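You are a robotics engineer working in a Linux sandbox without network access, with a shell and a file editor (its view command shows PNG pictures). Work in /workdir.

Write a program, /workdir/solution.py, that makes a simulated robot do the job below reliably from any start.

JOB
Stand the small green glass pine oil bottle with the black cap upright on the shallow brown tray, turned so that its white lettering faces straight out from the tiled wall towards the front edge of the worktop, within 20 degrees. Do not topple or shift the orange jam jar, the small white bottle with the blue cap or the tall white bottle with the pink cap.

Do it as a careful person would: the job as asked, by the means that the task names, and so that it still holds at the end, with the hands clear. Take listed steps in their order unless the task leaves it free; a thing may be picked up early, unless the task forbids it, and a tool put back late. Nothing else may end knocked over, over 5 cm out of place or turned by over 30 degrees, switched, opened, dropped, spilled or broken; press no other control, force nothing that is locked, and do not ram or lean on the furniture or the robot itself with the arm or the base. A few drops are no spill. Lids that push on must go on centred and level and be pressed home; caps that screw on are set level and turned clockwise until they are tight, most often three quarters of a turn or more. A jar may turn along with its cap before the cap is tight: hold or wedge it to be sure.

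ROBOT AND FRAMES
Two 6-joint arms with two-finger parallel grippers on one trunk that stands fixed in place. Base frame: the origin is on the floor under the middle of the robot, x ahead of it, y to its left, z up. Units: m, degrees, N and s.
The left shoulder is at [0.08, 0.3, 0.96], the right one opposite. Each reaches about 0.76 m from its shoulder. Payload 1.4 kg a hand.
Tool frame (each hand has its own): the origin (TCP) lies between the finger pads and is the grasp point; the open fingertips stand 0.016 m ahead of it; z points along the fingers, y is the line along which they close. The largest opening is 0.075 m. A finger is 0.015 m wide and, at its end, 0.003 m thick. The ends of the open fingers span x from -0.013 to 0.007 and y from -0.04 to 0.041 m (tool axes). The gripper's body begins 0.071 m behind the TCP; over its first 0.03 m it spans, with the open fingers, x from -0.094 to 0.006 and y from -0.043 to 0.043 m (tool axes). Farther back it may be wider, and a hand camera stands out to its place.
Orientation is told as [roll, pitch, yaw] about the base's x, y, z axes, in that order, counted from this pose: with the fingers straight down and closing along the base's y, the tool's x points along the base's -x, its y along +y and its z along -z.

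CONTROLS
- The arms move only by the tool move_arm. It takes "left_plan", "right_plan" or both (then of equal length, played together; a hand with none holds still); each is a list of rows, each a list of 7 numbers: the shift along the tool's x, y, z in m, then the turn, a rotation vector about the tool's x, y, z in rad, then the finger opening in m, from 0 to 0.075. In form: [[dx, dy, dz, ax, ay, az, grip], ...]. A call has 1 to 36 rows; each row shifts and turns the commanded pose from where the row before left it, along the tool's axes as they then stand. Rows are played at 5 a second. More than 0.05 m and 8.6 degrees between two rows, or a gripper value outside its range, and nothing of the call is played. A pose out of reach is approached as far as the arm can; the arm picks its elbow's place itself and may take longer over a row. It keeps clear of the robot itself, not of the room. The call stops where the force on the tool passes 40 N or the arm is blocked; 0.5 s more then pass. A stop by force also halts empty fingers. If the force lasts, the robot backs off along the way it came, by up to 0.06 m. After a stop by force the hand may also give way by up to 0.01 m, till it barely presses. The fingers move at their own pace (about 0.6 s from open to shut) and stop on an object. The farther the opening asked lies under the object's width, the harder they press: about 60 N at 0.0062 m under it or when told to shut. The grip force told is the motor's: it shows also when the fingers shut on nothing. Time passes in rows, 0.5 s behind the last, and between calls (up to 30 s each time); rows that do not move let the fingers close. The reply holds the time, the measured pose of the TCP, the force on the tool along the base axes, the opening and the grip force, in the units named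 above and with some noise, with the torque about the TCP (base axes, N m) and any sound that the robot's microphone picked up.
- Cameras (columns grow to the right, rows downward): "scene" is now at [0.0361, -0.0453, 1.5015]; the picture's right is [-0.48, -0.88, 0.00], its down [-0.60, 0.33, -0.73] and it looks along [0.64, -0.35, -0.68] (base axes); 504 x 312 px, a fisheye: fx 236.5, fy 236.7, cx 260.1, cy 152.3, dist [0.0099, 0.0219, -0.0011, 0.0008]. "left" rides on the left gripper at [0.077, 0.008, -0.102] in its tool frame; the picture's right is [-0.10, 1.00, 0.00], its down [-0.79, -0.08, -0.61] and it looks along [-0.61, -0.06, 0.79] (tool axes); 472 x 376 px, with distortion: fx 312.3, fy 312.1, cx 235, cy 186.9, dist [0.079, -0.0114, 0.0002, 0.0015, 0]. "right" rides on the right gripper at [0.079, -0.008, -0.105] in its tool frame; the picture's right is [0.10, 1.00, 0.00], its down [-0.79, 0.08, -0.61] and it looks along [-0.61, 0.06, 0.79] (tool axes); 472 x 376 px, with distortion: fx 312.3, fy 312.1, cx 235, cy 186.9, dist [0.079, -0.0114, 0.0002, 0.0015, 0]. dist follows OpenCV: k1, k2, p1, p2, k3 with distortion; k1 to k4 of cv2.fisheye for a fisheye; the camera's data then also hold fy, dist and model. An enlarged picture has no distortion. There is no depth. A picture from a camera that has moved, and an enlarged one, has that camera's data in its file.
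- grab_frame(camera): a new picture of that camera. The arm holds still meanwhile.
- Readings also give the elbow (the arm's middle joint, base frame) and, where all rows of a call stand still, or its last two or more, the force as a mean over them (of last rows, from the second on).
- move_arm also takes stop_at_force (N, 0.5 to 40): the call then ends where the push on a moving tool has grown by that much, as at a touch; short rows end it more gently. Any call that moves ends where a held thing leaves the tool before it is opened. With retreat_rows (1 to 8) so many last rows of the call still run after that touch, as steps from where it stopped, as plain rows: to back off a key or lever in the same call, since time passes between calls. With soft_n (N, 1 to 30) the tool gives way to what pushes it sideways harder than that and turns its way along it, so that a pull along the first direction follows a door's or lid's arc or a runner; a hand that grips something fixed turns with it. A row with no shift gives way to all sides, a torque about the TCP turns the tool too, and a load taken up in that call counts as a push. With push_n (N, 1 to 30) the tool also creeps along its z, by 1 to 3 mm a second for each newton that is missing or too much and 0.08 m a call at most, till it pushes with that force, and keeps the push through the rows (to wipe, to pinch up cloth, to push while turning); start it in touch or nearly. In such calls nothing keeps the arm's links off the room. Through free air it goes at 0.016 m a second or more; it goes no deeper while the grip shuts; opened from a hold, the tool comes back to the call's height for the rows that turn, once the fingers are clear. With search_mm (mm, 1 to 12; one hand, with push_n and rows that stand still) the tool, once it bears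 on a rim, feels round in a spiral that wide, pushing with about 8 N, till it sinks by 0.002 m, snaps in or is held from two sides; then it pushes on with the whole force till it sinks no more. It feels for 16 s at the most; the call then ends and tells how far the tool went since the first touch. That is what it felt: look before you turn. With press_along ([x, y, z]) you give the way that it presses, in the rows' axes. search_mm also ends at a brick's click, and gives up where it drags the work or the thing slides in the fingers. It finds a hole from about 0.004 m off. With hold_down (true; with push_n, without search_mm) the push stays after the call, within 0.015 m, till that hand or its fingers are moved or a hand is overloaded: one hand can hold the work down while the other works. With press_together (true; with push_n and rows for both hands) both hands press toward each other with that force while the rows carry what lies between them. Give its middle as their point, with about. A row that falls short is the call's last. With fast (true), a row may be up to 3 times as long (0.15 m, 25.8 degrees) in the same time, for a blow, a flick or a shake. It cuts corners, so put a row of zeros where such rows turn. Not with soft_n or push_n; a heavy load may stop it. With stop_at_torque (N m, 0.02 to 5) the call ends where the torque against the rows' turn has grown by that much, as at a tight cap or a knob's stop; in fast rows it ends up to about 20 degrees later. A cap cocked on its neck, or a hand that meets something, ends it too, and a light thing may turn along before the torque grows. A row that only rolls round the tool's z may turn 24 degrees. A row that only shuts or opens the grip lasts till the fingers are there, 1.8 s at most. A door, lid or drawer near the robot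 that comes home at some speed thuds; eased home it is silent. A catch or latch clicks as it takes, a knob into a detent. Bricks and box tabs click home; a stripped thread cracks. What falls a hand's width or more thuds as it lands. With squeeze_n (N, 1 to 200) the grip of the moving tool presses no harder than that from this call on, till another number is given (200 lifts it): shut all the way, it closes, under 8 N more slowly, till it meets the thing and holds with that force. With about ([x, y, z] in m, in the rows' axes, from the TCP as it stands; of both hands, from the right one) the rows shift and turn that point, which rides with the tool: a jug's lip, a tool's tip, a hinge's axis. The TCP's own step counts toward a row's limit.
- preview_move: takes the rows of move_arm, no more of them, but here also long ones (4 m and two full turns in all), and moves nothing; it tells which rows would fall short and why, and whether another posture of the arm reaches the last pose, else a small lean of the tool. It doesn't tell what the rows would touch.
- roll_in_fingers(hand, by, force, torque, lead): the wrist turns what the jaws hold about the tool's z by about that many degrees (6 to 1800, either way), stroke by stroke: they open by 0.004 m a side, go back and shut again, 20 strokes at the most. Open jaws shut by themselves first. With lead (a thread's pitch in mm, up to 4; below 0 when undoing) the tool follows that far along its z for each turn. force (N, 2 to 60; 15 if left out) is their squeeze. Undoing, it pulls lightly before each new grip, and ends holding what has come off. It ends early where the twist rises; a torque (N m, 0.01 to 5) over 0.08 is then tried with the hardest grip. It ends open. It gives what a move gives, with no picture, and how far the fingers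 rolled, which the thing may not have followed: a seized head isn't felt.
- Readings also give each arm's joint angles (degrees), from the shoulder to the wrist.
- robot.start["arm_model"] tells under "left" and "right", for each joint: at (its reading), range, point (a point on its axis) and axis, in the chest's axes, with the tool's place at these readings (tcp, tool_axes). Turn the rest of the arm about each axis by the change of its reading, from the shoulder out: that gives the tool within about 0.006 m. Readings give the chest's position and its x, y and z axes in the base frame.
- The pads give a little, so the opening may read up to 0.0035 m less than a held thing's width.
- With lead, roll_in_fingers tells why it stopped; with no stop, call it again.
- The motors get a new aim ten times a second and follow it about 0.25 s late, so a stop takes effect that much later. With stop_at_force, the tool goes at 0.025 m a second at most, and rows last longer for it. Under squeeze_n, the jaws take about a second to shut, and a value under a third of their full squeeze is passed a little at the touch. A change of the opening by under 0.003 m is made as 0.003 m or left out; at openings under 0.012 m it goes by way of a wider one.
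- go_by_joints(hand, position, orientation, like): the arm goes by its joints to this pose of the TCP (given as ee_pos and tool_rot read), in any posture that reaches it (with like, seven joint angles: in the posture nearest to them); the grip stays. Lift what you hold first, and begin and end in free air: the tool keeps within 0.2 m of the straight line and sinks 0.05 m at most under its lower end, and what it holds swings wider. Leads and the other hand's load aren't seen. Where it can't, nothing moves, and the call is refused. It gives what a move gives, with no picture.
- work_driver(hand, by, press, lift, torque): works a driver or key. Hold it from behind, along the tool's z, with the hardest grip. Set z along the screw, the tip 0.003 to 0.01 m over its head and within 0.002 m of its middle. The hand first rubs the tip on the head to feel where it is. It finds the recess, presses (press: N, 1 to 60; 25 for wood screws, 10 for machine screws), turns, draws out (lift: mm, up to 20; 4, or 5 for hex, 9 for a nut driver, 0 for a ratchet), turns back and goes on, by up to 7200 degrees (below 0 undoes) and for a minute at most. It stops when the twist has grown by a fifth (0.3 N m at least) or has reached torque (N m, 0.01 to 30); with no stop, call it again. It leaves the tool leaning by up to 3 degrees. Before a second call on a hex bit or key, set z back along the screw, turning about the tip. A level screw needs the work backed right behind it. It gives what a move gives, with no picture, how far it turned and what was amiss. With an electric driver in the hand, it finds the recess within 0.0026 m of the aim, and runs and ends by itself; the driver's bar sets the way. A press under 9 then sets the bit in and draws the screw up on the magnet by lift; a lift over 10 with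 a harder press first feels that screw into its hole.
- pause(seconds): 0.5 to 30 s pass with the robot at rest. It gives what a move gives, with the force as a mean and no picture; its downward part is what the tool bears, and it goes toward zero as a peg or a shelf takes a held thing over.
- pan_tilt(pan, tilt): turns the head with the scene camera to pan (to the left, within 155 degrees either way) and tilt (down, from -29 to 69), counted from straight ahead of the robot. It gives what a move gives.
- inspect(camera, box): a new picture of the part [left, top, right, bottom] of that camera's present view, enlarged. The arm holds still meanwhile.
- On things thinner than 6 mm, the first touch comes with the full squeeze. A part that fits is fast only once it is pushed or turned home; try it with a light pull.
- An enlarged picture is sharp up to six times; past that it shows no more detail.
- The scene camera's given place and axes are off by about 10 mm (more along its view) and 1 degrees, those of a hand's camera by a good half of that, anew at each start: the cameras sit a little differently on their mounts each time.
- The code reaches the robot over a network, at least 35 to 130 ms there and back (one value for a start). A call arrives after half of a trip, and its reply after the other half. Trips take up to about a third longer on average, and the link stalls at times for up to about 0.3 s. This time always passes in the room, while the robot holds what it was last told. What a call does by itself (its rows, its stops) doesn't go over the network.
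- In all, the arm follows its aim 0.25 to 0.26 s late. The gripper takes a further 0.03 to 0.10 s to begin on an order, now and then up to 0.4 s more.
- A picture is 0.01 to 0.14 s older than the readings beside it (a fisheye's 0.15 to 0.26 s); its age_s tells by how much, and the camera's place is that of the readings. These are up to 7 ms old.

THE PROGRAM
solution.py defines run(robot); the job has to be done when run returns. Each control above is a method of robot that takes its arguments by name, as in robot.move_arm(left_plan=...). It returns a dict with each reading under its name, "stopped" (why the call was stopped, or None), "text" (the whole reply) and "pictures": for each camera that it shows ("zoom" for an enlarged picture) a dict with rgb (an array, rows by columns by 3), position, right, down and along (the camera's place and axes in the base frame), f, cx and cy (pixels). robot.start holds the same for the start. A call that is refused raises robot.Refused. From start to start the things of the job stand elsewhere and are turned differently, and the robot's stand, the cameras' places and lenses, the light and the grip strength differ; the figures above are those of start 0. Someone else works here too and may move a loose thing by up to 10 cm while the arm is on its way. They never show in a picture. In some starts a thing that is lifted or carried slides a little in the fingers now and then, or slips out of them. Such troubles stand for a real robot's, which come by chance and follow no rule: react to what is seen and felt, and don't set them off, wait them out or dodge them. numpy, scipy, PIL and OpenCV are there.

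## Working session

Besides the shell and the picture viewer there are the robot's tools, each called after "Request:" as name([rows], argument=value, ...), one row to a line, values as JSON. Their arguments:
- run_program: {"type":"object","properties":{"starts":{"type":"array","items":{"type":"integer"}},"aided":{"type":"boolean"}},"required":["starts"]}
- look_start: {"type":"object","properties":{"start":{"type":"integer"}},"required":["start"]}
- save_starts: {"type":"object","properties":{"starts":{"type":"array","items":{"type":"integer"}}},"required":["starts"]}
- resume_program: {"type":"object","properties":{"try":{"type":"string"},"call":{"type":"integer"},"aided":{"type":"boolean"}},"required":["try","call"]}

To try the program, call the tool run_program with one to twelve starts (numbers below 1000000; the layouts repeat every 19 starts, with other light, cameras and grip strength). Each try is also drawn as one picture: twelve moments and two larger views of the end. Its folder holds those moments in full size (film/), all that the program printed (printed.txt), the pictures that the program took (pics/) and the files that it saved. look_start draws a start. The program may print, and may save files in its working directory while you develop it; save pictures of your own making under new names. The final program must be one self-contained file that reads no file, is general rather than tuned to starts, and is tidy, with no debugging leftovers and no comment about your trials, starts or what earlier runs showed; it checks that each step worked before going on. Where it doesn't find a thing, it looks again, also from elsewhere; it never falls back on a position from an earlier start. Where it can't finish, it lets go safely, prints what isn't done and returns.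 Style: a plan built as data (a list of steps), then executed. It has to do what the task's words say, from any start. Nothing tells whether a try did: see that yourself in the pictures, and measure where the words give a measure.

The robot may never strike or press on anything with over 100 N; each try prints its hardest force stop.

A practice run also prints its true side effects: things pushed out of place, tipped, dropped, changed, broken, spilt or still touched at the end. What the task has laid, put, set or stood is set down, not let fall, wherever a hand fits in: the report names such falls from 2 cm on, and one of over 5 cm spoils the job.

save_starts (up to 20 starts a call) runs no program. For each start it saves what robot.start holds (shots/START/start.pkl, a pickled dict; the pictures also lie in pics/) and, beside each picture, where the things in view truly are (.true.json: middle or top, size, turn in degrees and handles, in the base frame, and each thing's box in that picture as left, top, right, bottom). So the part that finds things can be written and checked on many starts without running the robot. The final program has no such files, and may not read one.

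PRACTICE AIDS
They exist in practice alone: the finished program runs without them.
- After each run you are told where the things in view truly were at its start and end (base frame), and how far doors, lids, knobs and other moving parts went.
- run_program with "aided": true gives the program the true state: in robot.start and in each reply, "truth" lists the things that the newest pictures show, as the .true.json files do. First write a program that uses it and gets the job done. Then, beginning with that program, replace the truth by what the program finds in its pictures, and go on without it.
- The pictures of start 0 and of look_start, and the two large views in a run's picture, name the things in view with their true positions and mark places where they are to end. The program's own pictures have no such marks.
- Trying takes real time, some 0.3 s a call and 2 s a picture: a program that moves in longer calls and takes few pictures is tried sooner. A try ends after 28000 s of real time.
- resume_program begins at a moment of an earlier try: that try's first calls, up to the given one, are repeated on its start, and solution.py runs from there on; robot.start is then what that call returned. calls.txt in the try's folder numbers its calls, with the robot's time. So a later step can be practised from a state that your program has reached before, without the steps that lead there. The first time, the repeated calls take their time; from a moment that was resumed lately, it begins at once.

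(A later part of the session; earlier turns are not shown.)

```bash
cd /workdir && cat src/c_vision.py
```

```text
# ---------------------------------------------------------------- finding things in a picture

LEGIBLE = 0.5
TRIALS = np.vstack([np.zeros(6), np.random.default_rng(0).standard_normal((12000, 6))])


class Fit(NamedTuple):
    pose: np.ndarray
    quality: float           # share of the outline that lies on edges
    certainty: np.ndarray    # inverse covariance of the pose's shift and turn
    lettering: float = 0.0   # how well the words match


def camera_pose(picture):
    axes = np.transpose([picture["right"], picture["down"], picture["along"]])
    return frame(picture["position"], spin(unspin(axes)))


class View:
    """An undistorted picture, freed of its colour cast, with the pose that it was taken from."""

    def __init__(self, picture, pose):
        self.eye, self.axes = place_of(pose), turn_of(pose)
        self.f, self.centre = picture["f"], np.array([picture["cx"], picture["cy"]])
        rgb = cv2.GaussianBlur(picture["rgb"].astype(np.float32), (0, 0), 0.8)
        pixels = rgb[::4, ::4].reshape(-1, 3)
        top = pixels.max(1)
        grey = pixels[(top > 70) & (top < 250) & (pixels.min(1) > 0.68 * top)]
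        self.rgb = rgb / np.float32(np.median(grey / grey.mean(1, keepdims=True), 0) if len(grey) > 100 else 1)

    def project(self, points):
        local = (points - self.eye) @ self.axes
        return self.centre + self.f * local[..., :2] / np.maximum(local[..., 2:], 1e-3)

    def ray(self, pixels):
        flat = (pixels - self.centre) / self.f
        return unit(np.concatenate([flat, np.ones_like(flat[..., :1])], -1) @ self.axes.T)

    def middle(self):
        """A point that shows in the middle of the picture."""
        return self.eye + self.ray(np.array(self.rgb.shape[1::-1]) / 2)

    def on_level(self, point, level):
        """Where the line of sight through a point meets a level."""
        sight = point - self.eye
        return self.eye + sight * (level - self.eye[2]) / sight[2]

    def shows(self, pixels):
        return ((pixels > 2) & (pixels < np.array(self.rgb.shape[1::-1]) - 3)).all(-1)

    def sample(self, image, pixels):
        return cv2.remap(image, pixels.astype(np.float32), None, cv2.INTER_LINEAR, borderMode=cv2.BORDER_REPLICATE)

    def plan(self, image, cells, level):
        """A one-channel image of this view, laid out on a square of level cells."""
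        pixels = self.project(np.dstack([cells, np.full(cells.shape[:2], level)]))
        return self.sample(image, pixels) * self.shows(pixels)


def square(size, pitch):
    steps = pitch * np.arange(-round(size / pitch), round(size / pitch) + 1)
    return grid(steps, steps).reshape(len(steps), len(steps), 2)


def patch_match(plan, distance, border):
    """Mean of a plan inside a shape (distance below zero) less its mean in a border round it."""
    inner, ring = distance < 0, (distance > 0.3 * border) & (distance < border)
    return cv2.filter2D(plan, -1, inner / inner.sum() - ring / ring.sum(), borderType=cv2.BORDER_CONSTANT)


def distinct(view, poses, scores, apart):
    """The poses by falling score, without those that lie near the line of sight to a better one."""
    kept = []
    for index in np.argsort(scores)[::-1]:
        sight = place_of(poses[index]) - view.eye
        if all(norm(np.cross(sight, unit(place_of(other) - view.eye))) > apart for other in kept):
            kept.append(poses[index])
    return kept


def guess_trays(view, levels):
    """Rough poses of dull brown patches of the tray's shape on these levels, the likeliest first."""
    red, blue = view.rgb[..., 0] + 1, view.rgb[..., 2]
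    brown = brownness(view.rgb) * ramp(blue / red, 0.42, 0.52) * ramp(red / np.percentile(red, 70), 0.95, 0.75)
    turns, scores, poses = yawed(np.arange(0, 180, 10) * DEGREE), [], []
    shapes = [(abs(square(0.12, 0.005) @ turn[:2, :2]) - TRAY_OUTSIDE).max(2) for turn in turns]
    for level in levels:
        cells = view.on_level(view.middle(), level)[:2] + square(0.5, 0.005)
        plan = view.plan(brown, cells, level + TRAY_RIM)
        matches = np.array([patch_match(plan, shape, 0.02) for shape in shapes])
        match = matches.max(0)
        peaks = (match > 0.25) & (match == cv2.dilate(match, np.ones((21, 21))))
        scores += list(match[peaks])
        poses += list(frame(np.c_[cells[peaks], np.full(peaks.sum(), level)], turns[matches.argmax(0)[peaks]]))
    return distinct(view, poses, scores, 0.1)


def find_neighbour(view, neighbour, around):
    """Where a neighbour stands on the level of a point near it, or None."""
    cells, match = around[:2] + square(0.45, 0.003), 0
    for *colour, height, radius in neighbour.marks:
        plan = view.plan(tinted(view.rgb, *colour), cells, around[2] + height)
        match = match + patch_match(plan, norm(square(0.045, 0.003), axis=2) - radius, 0.012) / len(neighbour.marks)
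    best = match > 0.95 * match.max()
    near = norm(cells - cells.reshape(-1, 2)[match.argmax()], axis=2) < 0.02
    return cells[best & near].mean(0) if match.max() > 0.4 else None


def wall_normal(view):
    """Bearing that points out of the wall, from the level edges that run across the robot's front."""
    grey = view.rgb.mean(2)
    dx, dy = cv2.Scharr(grey, -1, 1, 0), cv2.Scharr(grey, -1, 0, 1)
    across = [cv2.GaussianBlur(x, (0, 0), 4) for x in (dx * dx - dy * dy, 2 * dx * dy, dx * dx + dy * dy)]
    straight = np.hypot(across[0], across[1]) > 0.85 * across[2] + 500
    angle, pixels = np.arctan2(across[1], across[0])[straight] / 2, np.argwhere(straight)[:, ::-1]
    planes = np.cross(view.ray(pixels), view.ray(pixels + np.c_[-np.sin(angle), np.cos(angle)]))
    normals = np.arctan(planes[:, 1] / planes[:, 0])
    tried = np.arange(-40, 40, 0.5) * DEGREE
    return np.pi + tried[np.exp(-((normals - tried[:, None]) / (2 * DEGREE)) ** 2).sum(1).argmax()]


def guess_bottles(view, near, scales, turns=(np.eye(3),)):
    """Rough poses of green bodies with a dark cap, at about the distance of a point, the likeliest first."""
    green = greenness(view.rgb)
    deep = green * ramp(view.rgb[..., 1] - 1.15 * view.rgb[..., 0], -10, 10)
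    layers = cv2.GaussianBlur(np.dstack([green, deep, darkness(view.rgb) * (1 - green)]), (0, 0), 1.5)
    spots = np.argwhere(cv2.blur(deep, (5, 5)) > 0.5)[:, ::-1]
    if not len(spots):
        return []
    rays = view.ray(spots[::len(spots) // 1000 + 1])
    body = np.linspace(-0.026, 0.026, 5)
    probes = ((grid(body, (-0.015, -0.006, 0.006, 0.015)), 1, 0.625), (grid(body, (-0.022, 0.022)), 0, -0.5),
              (grid((0.032,), (-0.011, 0.011)), 0, 0.125), (grid((0.048, 0.056), (-0.006, 0.006)), 2, 0.25))
    scores, poses = [], []
    for turn in turns:
        axis = turn[:, 2]
        side = unit(np.cross(rays, axis))
        for scale in scales:
            middles, score = view.eye + scale * norm(near - view.eye) * rays, 0
            for marks, layer, weight in probes:
                pixels = view.project(middles[:, None] + marks[:, :1] * axis + marks[:, 1:] * side[:, None])
                score = score + weight * (view.sample(layers, pixels)[..., layer] * view.shows(pixels)).mean(1)
            scores.append(score)
            poses.append(frame(middles - 0.03 * axis, turn))
    scores, poses = np.array(scores), np.array(poses)
    best = scores.argmax(0)[scores.max(0) > 0.4], np.flatnonzero(scores.max(0) > 0.4)
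    return distinct(view, poses[best], scores[best], 0.05)


def outline(view, parts, pose):
    """For each part: points on its outline that no other part covers, their normals in the picture, its colour."""
    solids = [apply(pose, points) for points, _, _ in parts]
    shadows = [view.project(points).astype(np.float32) for points in solids]
    hulls = [cv2.convexHull(pixels, returnPoints=False).ravel() for pixels in shadows]
    for k, (_, colour, count) in enumerate(parts):
        if not count:
            continue
        hull = np.r_[hulls[k], hulls[k][0]]
        sides = np.diff(shadows[k][hull], axis=0)
        length = np.r_[0, np.cumsum(norm(sides, axis=1))]
        at = (np.arange(count) + 0.5) * length[-1] / count
        rim = np.transpose([np.interp(at, length, values) for values in solids[k][hull].T])
        normals = unit(sides[np.searchsorted(length, at) - 1, ::-1] * [1, -1])
        others = [shadows[j][hulls[j]] for j in range(len(parts)) if j != k]
        free = [all(cv2.pointPolygonTest(other, tuple(pixel), False) < 0 for other in others)
                for pixel in view.project(rim) + 2 * normals]
        if any(free):
            yield rim[free], normals[free], colour


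def edge_table(view, pixels, normals, colour, reach):
    """For each step along each normal: how well an edge with the colour inside it fits there, and its exact offset."""
    steps = np.arange(-reach, reach + 1)
    lines = pixels[:, None] + np.arange(-reach - 7, reach + 8)[:, None] * normals[:, None]
    rgb = np.mean([view.sample(view.rgb, lines + aside * normals[:, None, ::-1] * [1, -1]) for aside in (-1.5, 0, 1.5)], 0)

    def shifted(values, by):
        return values[:, 7 + by:7 + by + len(steps)]

    tint = colour(rgb)
    inside, outside = (np.mean([shifted(tint, by) for by in span], 0) for span in (range(-7, -1), range(2, 8)))
    before, slope, after = (norm(shifted(rgb, by + 1) - shifted(rgb, by - 1), axis=2) for by in (-1, 0, 1))
    contrast = slope / (slope + 6 + 0.15 * shifted(rgb, 0).mean(2))
    mirrored = ramp(normals @ unit(view.axes[2, :2]), -0.3, -0.7)[:, None]   # the steel mirrors things below them
    score = (slope >= np.maximum(before, after)) * contrast * inside * (1 - 0.6 * np.maximum(outside, mirrored))
    fine = np.clip(0.5 * (after - before) / np.maximum(2 * slope - before - after, 1e-3), -0.5, 0.5)
    return np.minimum(2 * score, 1) * view.shows(pixels)[:, None], steps + fine


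def fit_outline(view, parts, start, slack, reaches=(32, 24, 16, 10, 6, 4, 4)):
    """Move a pose till its outline lies on edges. slack: how far it may shift and turn, in its own axes."""
    own = np.kron(np.eye(2), turn_of(start))
    stiffness, change = own / np.square(slack) @ own.T, np.zeros(6)
    for reach in reaches:
        pose = moved(start, change)
        found = [(rim, normals, *edge_table(view, view.project(rim), normals, colour, reach))
                 for rim, normals, colour in outline(view, parts, pose)]
        rim, normals, score, offsets = (np.concatenate(column) for column in zip(*found))
        pull = 1e5 * ((view.project(rim + 1e-5 * np.eye(3)[:, None]) - view.project(rim)) * normals).sum(2).T
        jacobian = np.c_[pull, np.cross(rim - place_of(pose), pull)]
        each, steps, blur = np.arange(len(rim)), np.arange(-reach, reach + 1), max(reach / 8, 1.2)

        votes = (score[:, None] * np.exp(-0.5 * ((steps[:, None] - steps) / blur) ** 2)).max(2)
        trials = TRIALS @ np.linalg.cholesky(inv(jacobian.T @ jacobian / len(rim) / (reach / 4) ** 2 + stiffness)).T
        hits = np.clip(np.rint(trials @ jacobian.T), -reach, reach).astype(int) + reach
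        strain = 0.5 * ((change + trials) @ stiffness * (change + trials)).sum(1)
        step = trials[(votes[each, hits].sum(1) - strain).argmax()]

        for _ in range(4):
            nearness = score * np.exp(-0.5 * ((offsets - (jacobian @ step)[:, None]) / blur) ** 2)
            weighted = jacobian.T * nearness.max(1) / (2 * blur) ** 2
            certainty = weighted @ jacobian
            step = inv(certainty + stiffness) @ (weighted @ offsets[each, nearness.argmax(1)] - stiffness @ change)
        change = change + step
    return Fit(moved(start, change), nearness.max(1).mean(), certainty)


def read_lettering(view, pose, reach):
    """Match the words all round the bottle and up to reach along it. Gives the score and the pose that they imply."""
    pitch, lowest, rows = 0.0005, 0.016, 90
    slides, angles = round(reach / pitch), np.arange(-180, 180, 2) * DEGREE
    normals = np.c_[np.cos(angles), np.sin(angles)] @ pose[:3, :2].T
    heights = lowest + pitch * np.arange(-slides, rows + slides)
    points = place_of(pose) + RADIUS * normals + heights[:, None, None] * pose[:3, 2]
    pixels = view.project(points)
    facing = np.float32(ramp((normals * unit(view.eye - points)).sum(2), 0.3, 0.6) * view.shows(pixels))
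    shade = np.log(view.sample(view.rgb, pixels) @ np.float32([0.5, 0.2, 0.3]) + 12)
    ink = cv2.GaussianBlur(np.minimum(cv2.morphologyEx(shade, cv2.MORPH_TOPHAT, np.ones((21, 1))), 0.5), (0, 0), 1.5)
    words = np.zeros((rows, 71), np.float32)
    for low, high, left, right in WORDS:
        words[round((low - lowest) / pitch):round((high - lowest) / pitch), round(35 + left / 2):round(36 + right / 2)] = 1
    words, blank = cv2.GaussianBlur(words, (0, 0), 1), np.ones_like(words)

    def total(image, mask):
        return cv2.matchTemplate(np.pad(image * facing, ((0, 0), (35, 35)), "wrap"), mask, cv2.TM_CCORR)

    area, all_ink, all_words = total(1, blank) + 1, total(ink, blank), total(1, words)
    scatter = (total(ink ** 2, blank) - all_ink ** 2 / area + 4) * (total(1, words ** 2) - all_words ** 2 / area + 60)
    score = (total(ink, words) - all_ink * all_words / area) / np.sqrt(scatter)
    row, column = np.unravel_index(score.argmax(), score.shape)
    return score.max(), pose @ frame((row - slides) * pitch * UP, yawed(angles[column]))


def fit_bottle(view, starts, shift, lean):
    """The best fit of outline and lettering from these rough poses, or None if none looks like the bottle."""
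    fits = []
    for start in starts:
        fit = fit_outline(view, BOTTLE, start, (shift, shift, shift, lean, lean, 1e-3))
        score, pose = read_lettering(view, fit.pose, 0.025)
        if score > LEGIBLE:
            fit = fit_outline(view, BOTTLE, pose, (shift, shift, 5e-4, lean, lean, 1e-3), (16, 10, 6, 4, 4))
            score, pose = read_lettering(view, fit.pose, 0.002)
        if score > LEGIBLE:
            fit = fit._replace(pose=frame(place_of(fit.pose), turn_of(pose)), lettering=score)
        if fit.quality + fit.lettering / 4 > 0.48:
            fits.append(fit)
    return max(fits, key=lambda fit: fit.quality + fit.lettering / 4, default=None)


def locate_camera(view, tips):
    """Where a hand camera truly is, judged by the two dark fingertips at known points, or None if they don't show."""
    sights = []
    for left, top in np.rint(view.project(tips) - 40).astype(int):
        patch = view.rgb[top:top + 80, left:left + 80].mean(2)
        dark, light = np.percentile(patch, [5, 70])
        labels = cv2.connectedComponents(np.uint8(patch < 0.45 * dark + 0.55 * light))[1]
        finger = np.argwhere(labels == np.bincount(labels[-1], minlength=2)[1:].argmax() + 1)[:, ::-1]
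        if light < 1.7 * dark or not 200 < len(finger) < 2600 or finger[:, 1].min() < 3:
            return None
        end = finger[finger[:, 1] <= finger[:, 1].min() + 3]
        ray = view.ray(np.array([left + end[:, 0].mean(), top + end[:, 1].min() - 0.5]))
        sights.append(np.eye(3) - np.outer(ray, ray))
    eye = inv(sum(sights)) @ sum(sight @ tip for sight, tip in zip(sights, tips))
    return eye if norm(sights[0] @ (eye - tips[0])) < 0.0015 and norm(eye - view.eye) < 0.022 else None
```

```bash
cd /workdir && cat src/d_robot.py src/e_planner.py
```

```text
# ---------------------------------------------------------------- cameras and arms

WIDE_OPEN = 0.075
FINGERTIPS = np.array([[0.007, -0.039, 0.014], [0.007, 0.039, 0.014]])
FRICTION = np.array([0.18, 0.55, 0.4, 0.4, 0.3, 0.25]) * DEGREE        # by how much each joint trails its aim
MID_POSTURE = np.array([0, 50, 60, 0, 90, 0]) * DEGREE
LEVER = np.array([1, 1, 1, 0.2, 0.2, 0.2])                             # weighs turns against shifts
UNKNOWN_ERRORS = np.diag(np.repeat([2 * DEGREE, 0.01, DEGREE], [6, 3, 3]) ** 2)
SIGHTING_NOISE = np.diag(np.repeat([0.002, 0.01], 3) ** 2)


class Camera:
    """Takes enlarged pictures. pose is where it is read to be; correction takes that to where it is."""

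    def __init__(self, robot, name):
        picture = robot.start["pictures"][name]
        self.robot, self.name, self.fisheye = robot, name, picture.get("model") == "fisheye"
        self.f, self.centre = picture["f"], np.array([picture["cx"], picture["cy"]])
        self.size = np.array(picture["rgb"].shape[1::-1])
        self.pose, self.correction = camera_pose(picture), np.eye(4)

    def enlarge(self, middle, half):
        half = np.minimum(half, self.size / 2)
        middle = np.clip(middle, half, self.size - half)
        box = np.rint([middle - half, middle + half]).astype(int).ravel().tolist()
        picture = self.robot.inspect(camera=self.name, box=box)["pictures"]["zoom"]
        return View(picture, self.correction @ camera_pose(picture))

    def look(self):
        return self.enlarge(self.centre, 0.55 * self.f if self.fisheye else self.size / 2)

    def look_at(self, point, radius):
        x, y, z, _ = inv(self.correction @ self.pose) @ [*point, 1]
        angle = min(np.arctan2(np.hypot(x, y), z), 1.5)
        offset = (angle if self.fisheye else np.tan(angle)) * unit(np.array([x, y]))
        return self.enlarge(self.centre + self.f * offset, self.f * radius / norm([x, y, z]))


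def between(start, goal, parts):
    return moved(start, np.multiply.outer(parts, difference(goal, start)))


def shares(start, goal, pace):
    """Even parts of a move, from 0 to 1, such that no step shifts by more than pace or turns by three times that."""
    change = difference(goal, start)
    return np.linspace(0, 1, int(max(norm(change[:3]), norm(change[3:]) / 3) / pace) + 2)


def felt_at(jacobian, lever):
    """The same motions as they show at the end of a lever."""
    return np.vstack([jacobian[:3] + np.cross(jacobian[3:].T, lever).T, jacobian[3:]])


class Arm:
    """An arm with soft joints. Poses in and out are true ones, as the head camera sees them."""

    def __init__(self, robot, hand):
        start, model = robot.start, robot.start["arm_model"][hand]
        real = norm(model["axis"], axis=1) > 0.5
        chest = frame(start["chest position"], np.transpose(start["chest axes"]))
        self.robot, self.hand, self.camera = robot, hand, Camera(robot, hand)
        self.pivots = apply(chest, np.array(model["point"])[real])
        self.axes = unit(np.array(model["axis"])[real]) @ turn_of(chest).T
        self.home = np.array(model["at"])[real] * DEGREE
        self.home_tool = chest @ frame(model["tcp"], spin(unspin(np.transpose(model["tool_axes"]))))
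        self.limits = (np.array(model["range"])[real] + [6, -6]) * DEGREE
        self.limits[2, 0] = 22 * DEGREE   # a straighter elbow stalls
        self.head = frame(start["pictures"]["scene"]["position"])
        self.errors, self.doubt = np.zeros(12), UNKNOWN_ERRORS   # of the six joints and of the head camera's pose
        self.joints, self.sag, self.grip = self.home, np.zeros(6), WIDE_OPEN
        self.aim = self.read_pose(start)
        self.told_mount = self.mount = inv(self.aim) @ self.camera.pose
        self.note(start)

    def read_pose(self, reply):
        turn = Rotation.from_euler("xyz", reply[f"{self.hand}_tool_rot"], degrees=True).as_matrix()
        return frame(reply[f"{self.hand}_ee_pos"], turn @ pointing(0, 0))

    def note(self, reply):
        self.read, self.width = self.read_pose(reply), reply[f"{self.hand}_width"]
        self.joints = self.joints_for(self.read, self.joints, (-np.pi, np.pi))
        self.correct()

    def correct(self):
        self.drift = moved(self.head, self.errors[6:]) @ inv(self.head)
        self.tool = self.true_pose(self.joints)
        self.camera.pose = self.read @ self.told_mount
        self.camera.correction = self.tool @ self.mount @ inv(self.camera.pose)

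    def chain(self, joints):
        """The tool's pose at these joint angles, and its Jacobian."""
        link, pivots, axes = np.eye(4), [], []
        for pivot, axis, angle in zip(self.pivots, self.axes, np.moveaxis(joints - self.home, -1, 0)):
            turn = spin(np.multiply.outer(angle, axis))
            link = link @ frame(pivot - turn @ pivot, turn)
            pivots.append(place_of(link) + turn_of(link) @ pivot)
            axes.append(turn_of(link) @ axis)
        tool = link @ self.home_tool
        return tool, np.moveaxis(np.concatenate([np.cross(axes, place_of(tool) - pivots), axes], -1), 0, -1)

    def true_pose(self, joints):
        return self.drift @ self.chain(joints + self.errors[:6])[0]

    def joints_for(self, goal, joints, limits):
        """The joint angles within the limits that come nearest to a pose."""
        low, high = limits
        for _ in range(40):
            tool, jacobian = self.chain(joints)
            pull = np.swapaxes(jacobian, -1, -2) * LEVER ** 2
            urge = (pull @ difference(goal, tool)[..., None])[..., 0]
            pinned = np.where(urge > 0, joints >= high, joints <= low)
            step = (inv(pull @ jacobian + np.eye(6) * np.where(pinned, 1e3, 2e-4)[..., None]) @ urge[..., None])[..., 0]
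            before, joints = joints, np.clip(joints + step / np.maximum(3 * abs(step).max(-1, keepdims=True), 1), low, high)
            if abs(joints - before).max() < 1e-4:
                break
        return joints

    def readings_for(self, goal, near):
        offsets = self.errors[:6]
        return self.joints_for(inv(self.drift) @ goal, near + offsets, self.limits.T + offsets) - offsets

    def strain(self, goal):
        """A cost for poses near the limits of the arm's reach, and beyond."""
        joints = self.readings_for(goal, MID_POSTURE)
        margin = np.minimum(joints - self.limits[:, 0], self.limits[:, 1] - joints).min(-1)
        shortfall = norm(LEVER * difference(goal, self.true_pose(joints)), axis=-1)
        return 20 * ramp(margin, 20 * DEGREE, 0) ** 2 + 10000 * shortfall

    def learn(self, known, fit):
        """Correct the readings by a thing that the head has placed and the hand has seen.

        Gives the seen pose, corrected; or None, and learns nothing, if the thing can't be where it was.
        """
        tool, jacobian = self.chain(self.joints + self.errors[:6])
        effect = np.hstack([felt_at(jacobian, place_of(known) - place_of(tool)),
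                            felt_at(np.eye(6), place_of(known) - place_of(self.head))])
        spread = effect @ self.doubt @ effect.T + inv(fit.certainty / 4 + 1e-3 * np.eye(6)) + SIGHTING_NOISE
        surprise = difference(known, fit.pose)
        if surprise[:3] @ inv(spread[:3, :3] + 0.004 ** 2 * np.eye(3)) @ surprise[:3] > 16:
            return None
        gain, before = self.doubt @ effect.T @ inv(spread), self.tool
        self.errors, self.doubt = self.errors + gain @ surprise, self.doubt - gain @ effect @ self.doubt
        self.correct()
        return self.tool @ inv(before) @ fit.pose

    def play(self, aims, **options):
        """Send the arm's aim through these poses and wait for it to settle."""
        corners = [self.aim, *aims, aims[-1], aims[-1]]
        aims = np.concatenate([[self.aim], *(between(a, b, shares(a, b, 0.045)[1:]) for a, b in zip(corners, corners[1:]))])
        steps = inv(aims[:-1]) @ aims[1:]
        rows = np.c_[place_of(steps), unspin(turn_of(steps)), np.full(len(steps), self.grip)].tolist()
        for first in range(0, len(rows), 36):
            reply = self.robot.move_arm(**{f"{self.hand}_plan": rows[first:first + 36]}, **options)
            self.aim = aims[min(first + 36, len(rows))]
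            self.note(reply)
            if reply["stopped"]:
                self.aim = self.read
                raise Trouble(f"the {self.hand} arm was stopped: {reply['stopped']}")

    def set_grip(self, width, **options):
        self.grip = width
        self.play([self.aim], **options)

    def move(self, goal, pace=0.035):
        """Go straight to a pose, aiming ahead by the joints' sag and friction."""
        time = shares(self.tool, goal, pace / 1.5)
        eased = time ** 2 * (3 - 2 * time)
        joints = self.readings_for(between(self.tool, goal, eased), self.joints)
        ways = np.clip(np.gradient(joints, eased, axis=0) / (0.3 * DEGREE), -1, 1)
        self.play(self.chain(joints + self.sag + FRICTION * ways)[0])
        self.sag = np.clip(self.sag + joints[-1] - self.joints, -4 * DEGREE, 4 * DEGREE)

    def miss(self, goal):
        return norm(LEVER * difference(goal, self.tool))

    def reach(self, goal, within, pace=0.02):
        """Move to a pose and make up for what the arm falls short."""
        for _ in range(4):
            self.move(goal, pace)
            if self.miss(goal) < within:
                return
        if self.miss(goal) > within + 0.008:
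            raise Trouble(f"the {self.hand} hand stays {self.miss(goal):.3f} m from where it is sent")


# ---------------------------------------------------------------- choosing a grasp and a way

GRIPPER = np.array([  # balls that hold it: x, y, z and radius in the tool's frame
    (-0.003, -0.034, 0.008, 0.006), (-0.003, 0.034, 0.008, 0.006),
    (-0.012, -0.036, -0.022, 0.012), (-0.012, 0.036, -0.022, 0.012),
    (-0.030, -0.036, -0.055, 0.020), (-0.030, 0.036, -0.055, 0.020),
    (-0.025, 0, -0.095, 0.045), (-0.070, 0, -0.095, 0.045), (-0.040, 0, -0.170, 0.050),
    (0.074, -0.012, -0.108, 0.022), (0.074, 0.012, -0.108, 0.022)])
BODY = np.array([(0, 0, 0.0185, RADIUS), (0, 0, 0.05, RADIUS), (0, 0, 0.082, 0.011)])
GRASPS = (  # height on the bottle, tilt of the fingers and roll of the wrist in degrees, cost
    (0.036, 45, 0, 1), (0.036, 50, 0, 0), (0.037, 55, 0, 0), (0.046, 60, 0, 6))
GRASP_DEPTH = 0.004
LIFT = 0.034
HOPELESS = 150


def crowding(gap, room):
    return np.maximum(1 - gap.min(-1) / room, 0) ** 3


class Scene(NamedTuple):
    tray: np.ndarray
    facing: float            # bearing that points out of the wall
    neighbours: dict         # name: place
    bottle: Fit = None

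    @property
    def level(self):
        return self.tray[2, 3]

    def beyond(self, points, half_sides):
        """How far points lie outside a rectangle round the tray's middle."""
        return (abs(((points - place_of(self.tray)) @ turn_of(self.tray))[..., :2]) - half_sides).max(-1)

    def ground(self, point):
        return self.level + TRAY_FLOOR * (self.beyond(point, TRAY_INSIDE) < 0)

    def over_rim(self, foot):
        return self.beyond(foot, TRAY_INSIDE) > -RADIUS - 0.008 and self.beyond(foot, TRAY_OUTSIDE) < RADIUS + 0.012

    def settled(self, view, pose):
        """A bottle pose, slid along the line of sight till it rests on the worktop or the tray."""
        lowest = min(apply(pose, BOTTLE[0][0])[:, 2]) - pose[2, 3]
        ground = self.ground(view.on_level(place_of(pose), self.level - lowest))
        return frame(view.on_level(place_of(pose), ground - lowest), turn_of(pose))

    def risk(self, pose, balls, lowest=0.01):
        """A cost for bringing these balls near a neighbour, or less than lowest over the worktop or the tray's rim."""
        points, radii = apply(pose, balls[:, :3]), balls[:, 3]
        heights, cost = points[..., 2] - self.level, 0
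        if lowest:
            rim = np.hypot(np.maximum(abs(self.beyond(points, TRAY_OUTSIDE - 0.004)) - 0.004, 0), np.maximum(heights - TRAY_RIM, 0))
            cost = 30 * crowding(np.minimum(heights, rim) - radii, lowest)
        for name, place in self.neighbours.items():
            aside = norm(points[..., :2] - place, axis=-1)
            gaps = np.min([np.maximum(aside - radius, heights - height) for radius, height in NEIGHBOURS[name].bulk], 0)
            cost = cost + NEIGHBOURS[name].care * crowding(gaps - radii, 0.035)
        return cost

    def faults(self):
        """What is still amiss with the bottle."""
        pose = self.bottle.pose
        checks = (("upright", pose[2, 2] > np.cos(10 * DEGREE)),
                  ("on the tray", self.beyond(place_of(pose), TRAY_INSIDE) < 0.004 - RADIUS),
                  ("facing out from the wall",
                   self.bottle.lettering > LEGIBLE and abs(wrap(bearing(pose[:3, 0]) - self.facing)) < 14 * DEGREE))
        return [f"the bottle is not {what}" for what, good in checks if not good]


class Choice(NamedTuple):
    cost: float
    arm: Arm
    side: np.ndarray         # a turn about the bottle's axis, after which the hand comes along x
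    grasp: np.ndarray        # the tool's pose on the bottle so turned
    goal: np.ndarray         # the pose in which the bottle is to stand

    def tool(self, bottle, back=0.0, up=0.0):
        return bottle @ self.side @ frame((-back, 0, up)) @ self.grasp


def choices(scene, arm):
    """For each way to hold the bottle, the best side to take it from and the best place to stand it."""
    angles = np.arange(0, 360, 5) * DEGREE
    spots = apply(scene.tray, grid(np.linspace(-0.05, 0.05, 11), (0,), (TRAY_FLOOR,)))
    goals = frame(spots[:, None], yawed(scene.facing + angles))
    askew = abs(wrap(angles[:, None] - angles)) / DEGREE
    askew_cost = np.where(askew < 11, askew ** 2 / 10, 30 + askew / 4)   # more than a little takes another round
    for height, tilt, roll, cost in GRASPS:
        grasp = frame((GRASP_DEPTH, 0, height), pointing(0, tilt * DEGREE) @ yawed(roll * DEGREE))

        def effort(bottles, way):
            risks = [scene.risk(bottles @ frame((-back, 0, up)) @ grasp, GRIPPER) for back, up in way]
            return arm.strain(bottles @ grasp) + np.max(risks, 0)

        take = effort(scene.bottle.pose @ frame(turn=yawed(angles)), ((0, 0), (0.035, 0.005), (0.08, 0.02), (0.15, 0.04)))
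        if take.min() < HOPELESS:
            stand = effort(goals, ((0, 0), (0.06, 0.04))) + scene.risk(goals, BODY, 0)
            stand += 30 * crowding(-scene.beyond(spots, TRAY_INSIDE - RADIUS)[:, None, None], 0.025)
            stand += 20 * norm(spots - place_of(scene.tray), axis=1)[:, None]
            total = cost + stand[:, :, None] + askew_cost + take
            spot, turned, side = np.unravel_index(total.argmin(), total.shape)
            unturn = frame(turn=yawed(-angles[side]))
            yield Choice(total.min(), arm, inv(unturn), grasp, goals[spot, turned] @ unturn)


def carrying_way(scene, arm, held, goal):
    """Bottle poses along the safest low arc from where it is held to a goal, none of them over the tray's rim."""
    parts = np.linspace(0, 1, 25)
    straight = between(arm.tool, goal @ inv(held), parts)
    bends = grid(np.linspace(-0.08, 0.08, 9), np.linspace(-0.08, 0.08, 9), (0,))
    tools = frame(place_of(straight) + 4 * (parts * (1 - parts))[:, None] * bends[:, None], turn_of(straight))
    probes = tools[:, 2:-2:2]
    lengths = norm(np.diff(place_of(tools), axis=1), axis=2).sum(1)
    cost = (arm.strain(probes) + scene.risk(probes, GRIPPER) + scene.risk(probes @ held, BODY)).mean(1) + 20 * lengths
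    if cost.min() > HOPELESS / 3:
        raise Trouble("there is no clear way to the tray")
    stops = [arm.tool @ held]
    for pose in tools[cost.argmin(), :-3] @ held:
        if norm(LEVER * difference(pose, stops[-1])) > 0.05 and not scene.over_rim(place_of(pose)):
            stops.append(pose)
    return stops[1:] + [goal]
```

```bash
cd /workdir && cat src/f_job.py; cat sh2.py
```

```text
# ---------------------------------------------------------------- the job

HEAD_POSES = ((0, 42), (30, 42), (-30, 42), (0, 58), (0, 28))
TRAVEL_HEIGHT = 0.23
OPENING = 0.066
SQUEEZE = 25
ROUNDS = 6


def raised(pose, by):
    return frame(by * UP) @ pose


def upright(pose):
    """The pose turned the shortest way, about its origin, till its z is vertical."""
    return frame(place_of(pose), aligned(turn_of(pose), UP))


def aligned(turn, axis):
    """These axes turned the shortest way till their z lies along an axis."""
    normal = np.cross(turn[:, 2], axis)
    return spin(normal * np.arctan2(norm(normal), turn[:, 2] @ axis) / (norm(normal) + 1e-12)) @ turn


class Job:
    """The steps of the job. Each checks its outcome and raises Trouble if it has not worked."""

    def __init__(self, robot):
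        self.robot, self.head = robot, Camera(robot, "scene")
        self.arms = [Arm(robot, hand) for hand in ("left", "right")]
        self.arm = None       # the arm that is out of its parking place
        self.scene = self.choice = None
        self.bottle = None    # the bottle's pose as the hand camera last saw it
        self.held = None      # its pose in the tool's frame while it is held

    # -- seeing

    def turn_head(self, pan, tilt):
        self.robot.pan_tilt(pan=pan, tilt=tilt)
        view = self.head.look()
        self.head.pose = frame(view.eye, view.axes)
        return view

    def find_tray(self, camera, view, levels):
        guess = guess_tray(view, levels)
        fit = fit_outline(camera.look_at(place_of(guess), 0.15), TRAY, guess, (0.05, 0.05, 0.05, 0.01, 0.01, 0.2))
        return upright(fit.pose) if fit.quality > 0.45 else None

    def find_bottle(self, camera, view, scene):
        for _, guess in zip(range(4), guess_bottles(view, place_of(scene.tray), np.geomspace(0.7, 1.6, 7))):
            middle = view.on_level(apply(guess, 0.03 * UP)[0], scene.level + 0.03)
            close = camera.look_at(middle + 0.01 * UP, 0.1)
            starts = [pose for _, pose in zip(range(1), guess_bottles(close, middle, (0.92, 1, 1.08)))]
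            fit = fit_bottle(close, starts, 0.05, 0.02)
            if fit:
                return fit._replace(pose=scene.settled(close, upright(fit.pose)))
        return None

    def find_neighbours(self, views, scene):
        for view in views:
            for name in NEIGHBOURS.keys() - scene.neighbours.keys():
                place = find_neighbour(view, NEIGHBOURS[name], place_of(scene.tray))
                if place is not None:
                    scene.neighbours[name] = place

    def survey(self):
        scene = None
        for pan, tilt in HEAD_POSES:
            view = self.turn_head(pan, tilt)
            if scene is None:
                tray = self.find_tray(self.head, view, np.arange(0.7, 1.15, 0.04))
                if tray is None:
                    continue
                scene = Scene(tray, wall_normal(view), {})
            scene = scene._replace(bottle=scene.bottle or self.find_bottle(self.head, view, scene))
            if scene.bottle:
                middle = (place_of(scene.tray) + place_of(scene.bottle.pose)) / 2
                self.find_neighbours((self.head.look_at(middle + 0.04 * UP, 0.28), view), scene)
                if len(scene.neighbours) == len(NEIGHBOURS):
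                    break
        if scene is None or scene.bottle is None:
            raise Trouble(f"the {'tray' if scene is None else 'bottle'} is not to be seen")
        self.scene, self.bottle = scene, scene.bottle.pose

    # -- moving the empty hand

    def aloft(self, tool):
        return raised(tool, max(self.scene.level + TRAVEL_HEIGHT - tool[2, 3], 0))

    def travel(self, goal):
        for pose in (self.aloft(self.arm.tool), self.aloft(goal), goal):
            if self.arm.miss(pose) > 0.015:
                self.arm.move(pose)

    def park(self):
        self.travel(self.arm.true_pose(self.arm.home))
        self.arm = None

    # -- the steps

    def choose(self):
        options = [choice for arm in ([self.arm] if self.arm else self.arms) for choice in choices(self.scene, arm)]
        self.choice = min(options, key=lambda choice: choice.cost, default=None)
        if self.choice is None or self.choice.cost > HOPELESS:
            raise Trouble("no hand can get at the bottle and the tray safely")
        self.arm = self.choice.arm

    def check_camera(self):
        """Find where the hand camera sits by the fingertips, seen against the light wall."""
        arm = self.arm
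        if arm.mount is not arm.told_mount:
            return
        arm.set_grip(WIDE_OPEN)
        place = (place_of(self.scene.tray) + place_of(arm.home_tool)) / 2
        for turn, tilt in ((0, 60), (-20, 68), (20, 68)):
            axes = pointing(self.scene.facing + (180 + turn) * DEGREE, tilt * DEGREE)
            self.travel(self.aloft(frame(place, axes)))
            eye = locate_camera(arm.camera.look(), apply(arm.tool, FINGERTIPS))
            if eye is not None:
                arm.mount = frame(apply(inv(arm.tool), eye)[0], turn_of(arm.mount))
                arm.correct()
                return
        print("The fingertips don't show clearly; the hand camera's place is taken as told.")

    def sight_tray(self):
        """See the tray from the hand, turned much as it will be when it stands the bottle there."""
        arm, tray = self.arm, self.scene.tray
        wanted = bearing((self.choice.goal @ self.choice.side)[:3, 0])
        turns = np.arange(-180, 180, 15) * DEGREE
        lookouts = drawn_back(frame(place_of(tray), pointing(wanted + turns, 28 * DEGREE)), 0.18, TRAVEL_HEIGHT)
        for lookout in lookouts[np.argsort(arm.strain(lookouts) + 5 * abs(turns))[:3]]:
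            self.travel(lookout)
            view = arm.camera.look_at(place_of(tray), 0.19)
            starts = moved(tray, grid((-0.035, 0, 0.035), (-0.035, 0, 0.035), (0,), (0,), (0,), (0,)))
            fits = [fit_outline(view, TRAY, start, (0.04, 0.04, 0.04, 0.07, 0.07, 0.1)) for start in starts]
            fit = max(fits, key=lambda fit: fit.quality)
            if fit.quality > 0.42:
                if arm.learn(tray, fit) is None:
                    raise Trouble("the tray has moved")
                return
        raise Trouble("the hand camera doesn't find the tray")

    def sight_bottle(self):
        arm, known = self.arm, self.scene.bottle.pose
        middle = apply(self.bottle, 0.045 * UP)[0]
        view = arm.camera.look_at(middle, 0.1)
        guesses = guess_bottles(view, middle, (0.85, 0.92, 1, 1.08, 1.17), (turn_of(known),))
        fit = fit_bottle(view, [self.bottle, *(guess for _, guess in zip(range(1), guesses))], 0.02, 0.07)
        seen = fit and arm.learn(frame(place_of(known), aligned(turn_of(fit.pose), known[:3, 2])), fit)
        if seen is None:
            raise Trouble("the bottle is no longer where it was")
        self.bottle = frame(place_of(seen) + 0.036 * (seen[:3, 2] - known[:3, 2]), turn_of(known))
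        return fit._replace(pose=seen)

    def hover(self, back, up):
        self.arm.grip = OPENING
        self.travel(self.choice.tool(self.bottle, back, up))
        self.sight_bottle()

    def close_in(self, back, up):
        self.arm.reach(self.choice.tool(self.bottle, back, up), 0.008)
        self.sight_bottle()

    def straddle(self):
        for _ in range(3):
            self.arm.reach(self.choice.tool(self.bottle), 0.004, 0.01)
            self.sight_bottle()
            if norm(place_of(self.choice.tool(self.bottle)) - place_of(self.arm.tool)) < 0.004:
                return
        if self.arm.miss(self.choice.tool(self.bottle)) > 0.01:
            raise Trouble("the fingers don't get round the bottle")

    def grip(self):
        arm = self.arm
        arm.set_grip(0.0, squeeze_n=8)
        self.held = inv(arm.tool) @ self.bottle
        self.check_width()
        arm.set_grip(0.0, squeeze_n=SQUEEZE)
        self.check_hold()

    def check_width(self):
        if not 0.030 < self.arm.width < 0.041:
            raise Trouble(f"the fingers stand at {self.arm.width:.3f} m, not on the bottle's body")

    def check_hold(self):
        """See how the bottle now sits in the fingers."""
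        arm = self.arm
        self.check_width()
        expected = arm.tool @ self.held
        starts = expected @ frame(np.outer((0, -0.012, 0.012), UP))
        view = arm.camera.look()
        fit, free = (fit_bottle(view, starts, 0.008, lean) for lean in (0.004, 0.12))
        if fit:
            turned = fit.lettering and abs(difference(fit.pose, expected)[3:] @ expected[:3, 2]) > 8 * DEGREE
            self.held = inv(arm.tool) @ frame(place_of(fit.pose), turn_of(fit.pose if turned else expected))

    def bring(self, bottle, within):
        self.arm.reach(bottle @ inv(self.held), within)
        self.check_hold()

    def lift(self):
        self.bring(raised(self.bottle, LIFT), 0.006)

    def carry(self):
        for pose in carrying_way(self.scene, self.arm, self.held, raised(self.choice.goal, LIFT - TRAY_FLOOR)):
            self.bring(pose, 0.01)

    def foot_height(self):
        bottle = self.arm.tool @ self.held
        return min(apply(bottle, BOTTLE[0][0])[:, 2]) - self.scene.ground(place_of(bottle))

    def lower(self):
        self.bring(raised(self.choice.goal, 0.014), 0.004)

    def touch_down(self):
        """Sink in short steps till the hand comes no lower."""
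        arm, stalls = self.arm, 0
        for _ in range(20):
            before = arm.tool[2, 3]
            arm.move(raised(arm.tool, -0.004), 0.004)
            stalls = stalls + 1 if before - arm.tool[2, 3] < 0.0015 else 0
            if stalls >= (2 if self.foot_height() < 0.008 else 4):
                return
        raise Trouble("the bottle finds no footing")

    def let_go(self):
        self.held = None
        self.arm.set_grip(OPENING)
        if self.arm.width < OPENING - 0.01:
            raise Trouble("the fingers don't open")

    def withdraw(self):
        self.arm.move(drawn_back(self.arm.tool, 0.06, 0.035), 0.015)
        self.park()

    def recover(self):
        """Set down what is held, let go and park, as far as each of these works."""
        if self.arm:
            holding = self.held is not None and self.arm.width > 0.012
            for action in [self.touch_down] * holding + [self.let_go, self.withdraw]:
                try:
                    action()
                except (Trouble, self.robot.Refused) as trouble:
                    print(f"While getting clear: {trouble}.")


class Step(NamedTuple):
    name: str
    action: callable
    arguments: tuple = ()


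PLAN = [
    Step("choose a hand", Job.choose),
    Step("check the hand camera", Job.check_camera),
    Step("sight the tray", Job.sight_tray),
    Step("choose the grasp", Job.choose),
    Step("hover before the bottle", Job.hover, (0.15, 0.04)),
    Step("close in", Job.close_in, (0.085, 0.02)),
    Step("line up", Job.close_in, (0.045, 0.005)),
    Step("bring the fingers round the bottle", Job.straddle),
    Step("grip", Job.grip),
    Step("lift", Job.lift),
    Step("carry the bottle over the tray and turn it", Job.carry),
    Step("lower", Job.lower),
    Step("set the bottle down", Job.touch_down),
    Step("let go", Job.let_go),
    Step("withdraw", Job.withdraw),
]


def run(robot):
    job = Job(robot)
    for rounds_left in reversed(range(ROUNDS + 1)):
        doing = "look round"
        try:
            job.survey()
            undone = job.scene.faults()
            if not undone:
                print("Done: the bottle stands on the tray with its lettering facing out from the wall.")
                return
            for doing, action, arguments in PLAN if rounds_left else ():
                action(job, *arguments)
        except (Trouble, robot.Refused) as trouble:
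            undone = [f"could not {doing}: {trouble}"]
            print(f"Could not {doing}: {trouble}.")
            job.recover()
    print(f"Not done: {'; '.join(undone)}.")
import sys,pickle,numpy as np,cv2
from lib import *
def load(d):
    R=pickle.load(open(f'runs/{d}/rec.pkl','rb'))
    for r in R: r['pic']['rgb']=cv2.imdecode(r['pic']['rgb'],1)
    return R
def view(r): return View(r['pic'],r['pose'])
def draw(r,parts=None,pose=None,H=330,text=''):
    im=r['pic']['rgb'].copy(); im=np.uint8(255*(im/255.)**0.8)
    if pose is not None:
        v=view(r)
        for rim,_,_ in outline(v,parts,pose):
            for p in v.project(rim): cv2.circle(im,(int(p[0]*16),int(p[1]*16)),16,(255,0,255),-1,cv2.LINE_AA,4)
    if r['cam']!='scene': im=im[::-1,::-1]
    im=cv2.resize(im,(int(im.shape[1]*H/im.shape[0]),H),interpolation=cv2.INTER_AREA)
    cv2.putText(im,text,(4,16),0,.5,(255,255,0),1,cv2.LINE_AA); return im
def sheet(ims,n=5):
    rows=[np.hstack(ims[i:i+n]) for i in range(0,len(ims),n)]; w=max(r.shape[1] for r in rows)
    cv2.imwrite('my/z.png',np.vstack([np.pad(r,((0,0),(0,w-r.shape[1]),(0,0))) for r in rows])[:,:,::-1])
if __name__=='__main__':
    ims=[]
    for a in sys.argv[1:]:
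        d,ks=a.split(':'); R=load(d)
        for k in map(int,ks.split(',')):
            r=R[k]; f=r['fits'] and r['fits'][0][2]
            ims.append(draw(r,BOTTLE,f[0] if f else None,text=f"{d[-7:]} {k} {r['step'][:18]}"))
    sheet(ims)
```

```bash
cd /workdir && cat t15.py; cat t10.py; ls runs | tail -30; grep -h '!!' runs/01*/log.txt | cut -c1-160 | sort | uniq -c | sort -rn | head -12; cat x_stop.py
```

```text
from sh2 import *
import glob,re,time
for d in sorted(glob.glob('runs/010_start*')):
    R=load(d[5:]); seen=set(); o=[]
    t=np.array(eval(re.search(r'tray (\[.*?\])',open(d+'/log.txt').read())[1]))/1000
    for k,r in enumerate(R):
        if r['cam']=='scene' and r['pic']['f']<470:
            key=(*np.round(r['pose'][:3,2],1),r['truth']['pine oil bottle']['centre'][0]<.6)
            if key in seen: continue
            seen.add(key); v=view(r); t0=time.time(); G=guess_trays(v,np.arange(.7,1.15,.04))
            o.append(f"{k}:"+' '.join(f"{norm(v.on_level(place_of(g),t[2])-t)*1000:.0f}/{(g[2,3]-t[2])*1000:.0f}" for g in G[:3])+('' if v.shows(v.project(t)) else ' (out)'))
        if r['step']=='sight the tray' and len([x for x in o if 'H' in x])<3:
            v=view(r); G=guess_trays(v,t[2]+np.array([-.03,0,.03]))
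            o.append(f"H{k}:"+' '.join(f"{norm(v.on_level(place_of(g),t[2])-t)*1000:.0f}/{np.degrees(bearing(g[:3,0])):.0f}" for g in G[:3]))
    print(d[-7:],*o,round(time.time()-t0,1),sep=' | ')
from lib import *
import pickle,time
class R: start=pickle.load(open('shots/0/start.pkl','rb'))
arms=[Arm(R,h) for h in ('left','right')]
for jar in [(0.69,-0.08),(0.692,0.06),(0.625,0.03)]:
  sc=Scene(frame((.52,-.04,.914),yawed(np.pi/2)),np.pi,{"jam jar":np.array(jar),"blue-capped bottle":np.array((.54,-.1)),"pink-capped bottle":np.array((.55,-.32)),"pile of sponges":np.array((.628,.249))},Fit(frame((.68,.15,.914),yawed(-130*DEGREE)),1,None,1))
  for a in arms:
    t=time.time()
    for c in choices(sc,a):
        print(a.hand,round(c.cost,1),np.degrees([np.arccos(-c.grasp[2,2]),bearing(c.tool(sc.bottle.pose)[:3,2]),bearing(c.tool(c.goal)[:3,2])]).round(),place_of(c.goal).round(3),np.degrees(a.readings_for(c.tool(sc.bottle.pose),MID_POSTURE)).round())
    print(round(time.time()-t,2))
  a=arms[0]; c=min(choices(sc,a),key=lambda c:c.cost); a.tool=raised(c.tool(sc.bottle.pose),LIFT); t=time.time()
  print([ (*place_of(p).round(3).tolist(),round(np.degrees(bearing(p[:3,0])))) for p in carrying_way(sc,a,inv(c.side@c.grasp),raised(c.goal,.03))],time.time()-t)
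a=Arm(R,'left')
for g in (raised(a.tool,.11),raised(frame((.68,.15,.95),pointing(0,.96)),.19)):
    q=a.readings_for(g,a.joints); print(np.degrees(q).round(),difference(a.true_pose(q),g).round(3))
006_start2
006_start3
006_start4
006_start5
006_start6
006_start7
006_start8
006_start9
007_start11
007_start12
007_start3
007_start9
008_start1
008_start11
008_start14
008_start17
008_start18
008_start5
009_start18
009_start5
010_start1
010_start11
010_start14
010_start16
010_start17
010_start5
010_start8
010_start9
011_start11
012_start11
      4    !! None 59, 1.224] left joints allow a turn about the tool's z of: [140.0, 0.0] chest position: [-0.0001, 0.0, 0.96] chest axes: [[1.0, 0.0, 0.0], [0.0, 1.0,
      3    !! None about the tool's z of: [80.0, 0.0] chest position: [-0.0001, 0.0, 0.96] chest axes: [[1.0, 0.0, 0.0], [0.0, 1.0, 0.0], [0.0, 0.0, 1.0]] head pan, til
      2    !! None bout the tool's z of: [200.0, 0.0] chest position: [-0.0001, 0.0, 0.96] chest axes: [[1.0, 0.0, 0.0], [0.0, 1.0, 0.0], [0.0, 0.0, 1.0]] head pan, til
      2    !! None 59, 1.224] left joints allow a turn about the tool's z of: [100.0, 0.0] chest position: [-0.0001, 0.0, 0.96] chest axes: [[1.0, 0.0, 0.0], [0.0, 1.0,
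      2    !! None 59, 1.224] left joints allow a turn about the tool's z of: [0.0, -50.0] chest position: [-0.0001, 0.0, 0.96] chest axes: [[1.0, 0.0, 0.0], [0.0, 1.0,
      1    !! stopped in row 9 (left hand): the force on the tool passed its limit at 48 N (the readings are from after the stop) (hand on the robot's body); the comman
      1    !! stopped in row 3 (left hand): the force on the tool passed its limit at 40 N (the readings are from after the stop); the commanded pose is now the measure
      1    !! stopped in row 12 (left hand): the arm was blocked; the commanded pose is now the measured one clock: 44.0 left_ee_pos: [0.656, 0.1684, 0.8157] left_tool_
      1    !! None t the tool's z of: [120.0, -110.0] chest position: [0.0, 0.0, 0.9601] chest axes: [[1.0, 0.0, 0.0], [0.0, 1.0, 0.0], [0.0, 0.0, 1.0]] head pan, tilt:
      1    !! None 9, 1.224] left joints allow a turn about the tool's z of: [80.0, -30.0] chest position: [-0.0001, 0.0, 0.96] chest axes: [[1.0, 0.0, 0.0], [0.0, 1.0,
      1    !! None 9, 1.224] left joints allow a turn about the tool's z of: [10.0, -30.0] chest position: [-0.0001, 0.0, 0.96] chest axes: [[1.0, 0.0, 0.0], [0.0, 1.0,
      1    !! None 59, 1.224] left joints allow a turn about the tool's z of: [190.0, 0.0] chest position: [-0.0001, 0.0, 0.96] chest axes: [[1.0, 0.0, 0.0], [0.0, 1.0,
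ROUNDS = 1
PLAN = PLAN[:8]
Job.recover = lambda job: None
```

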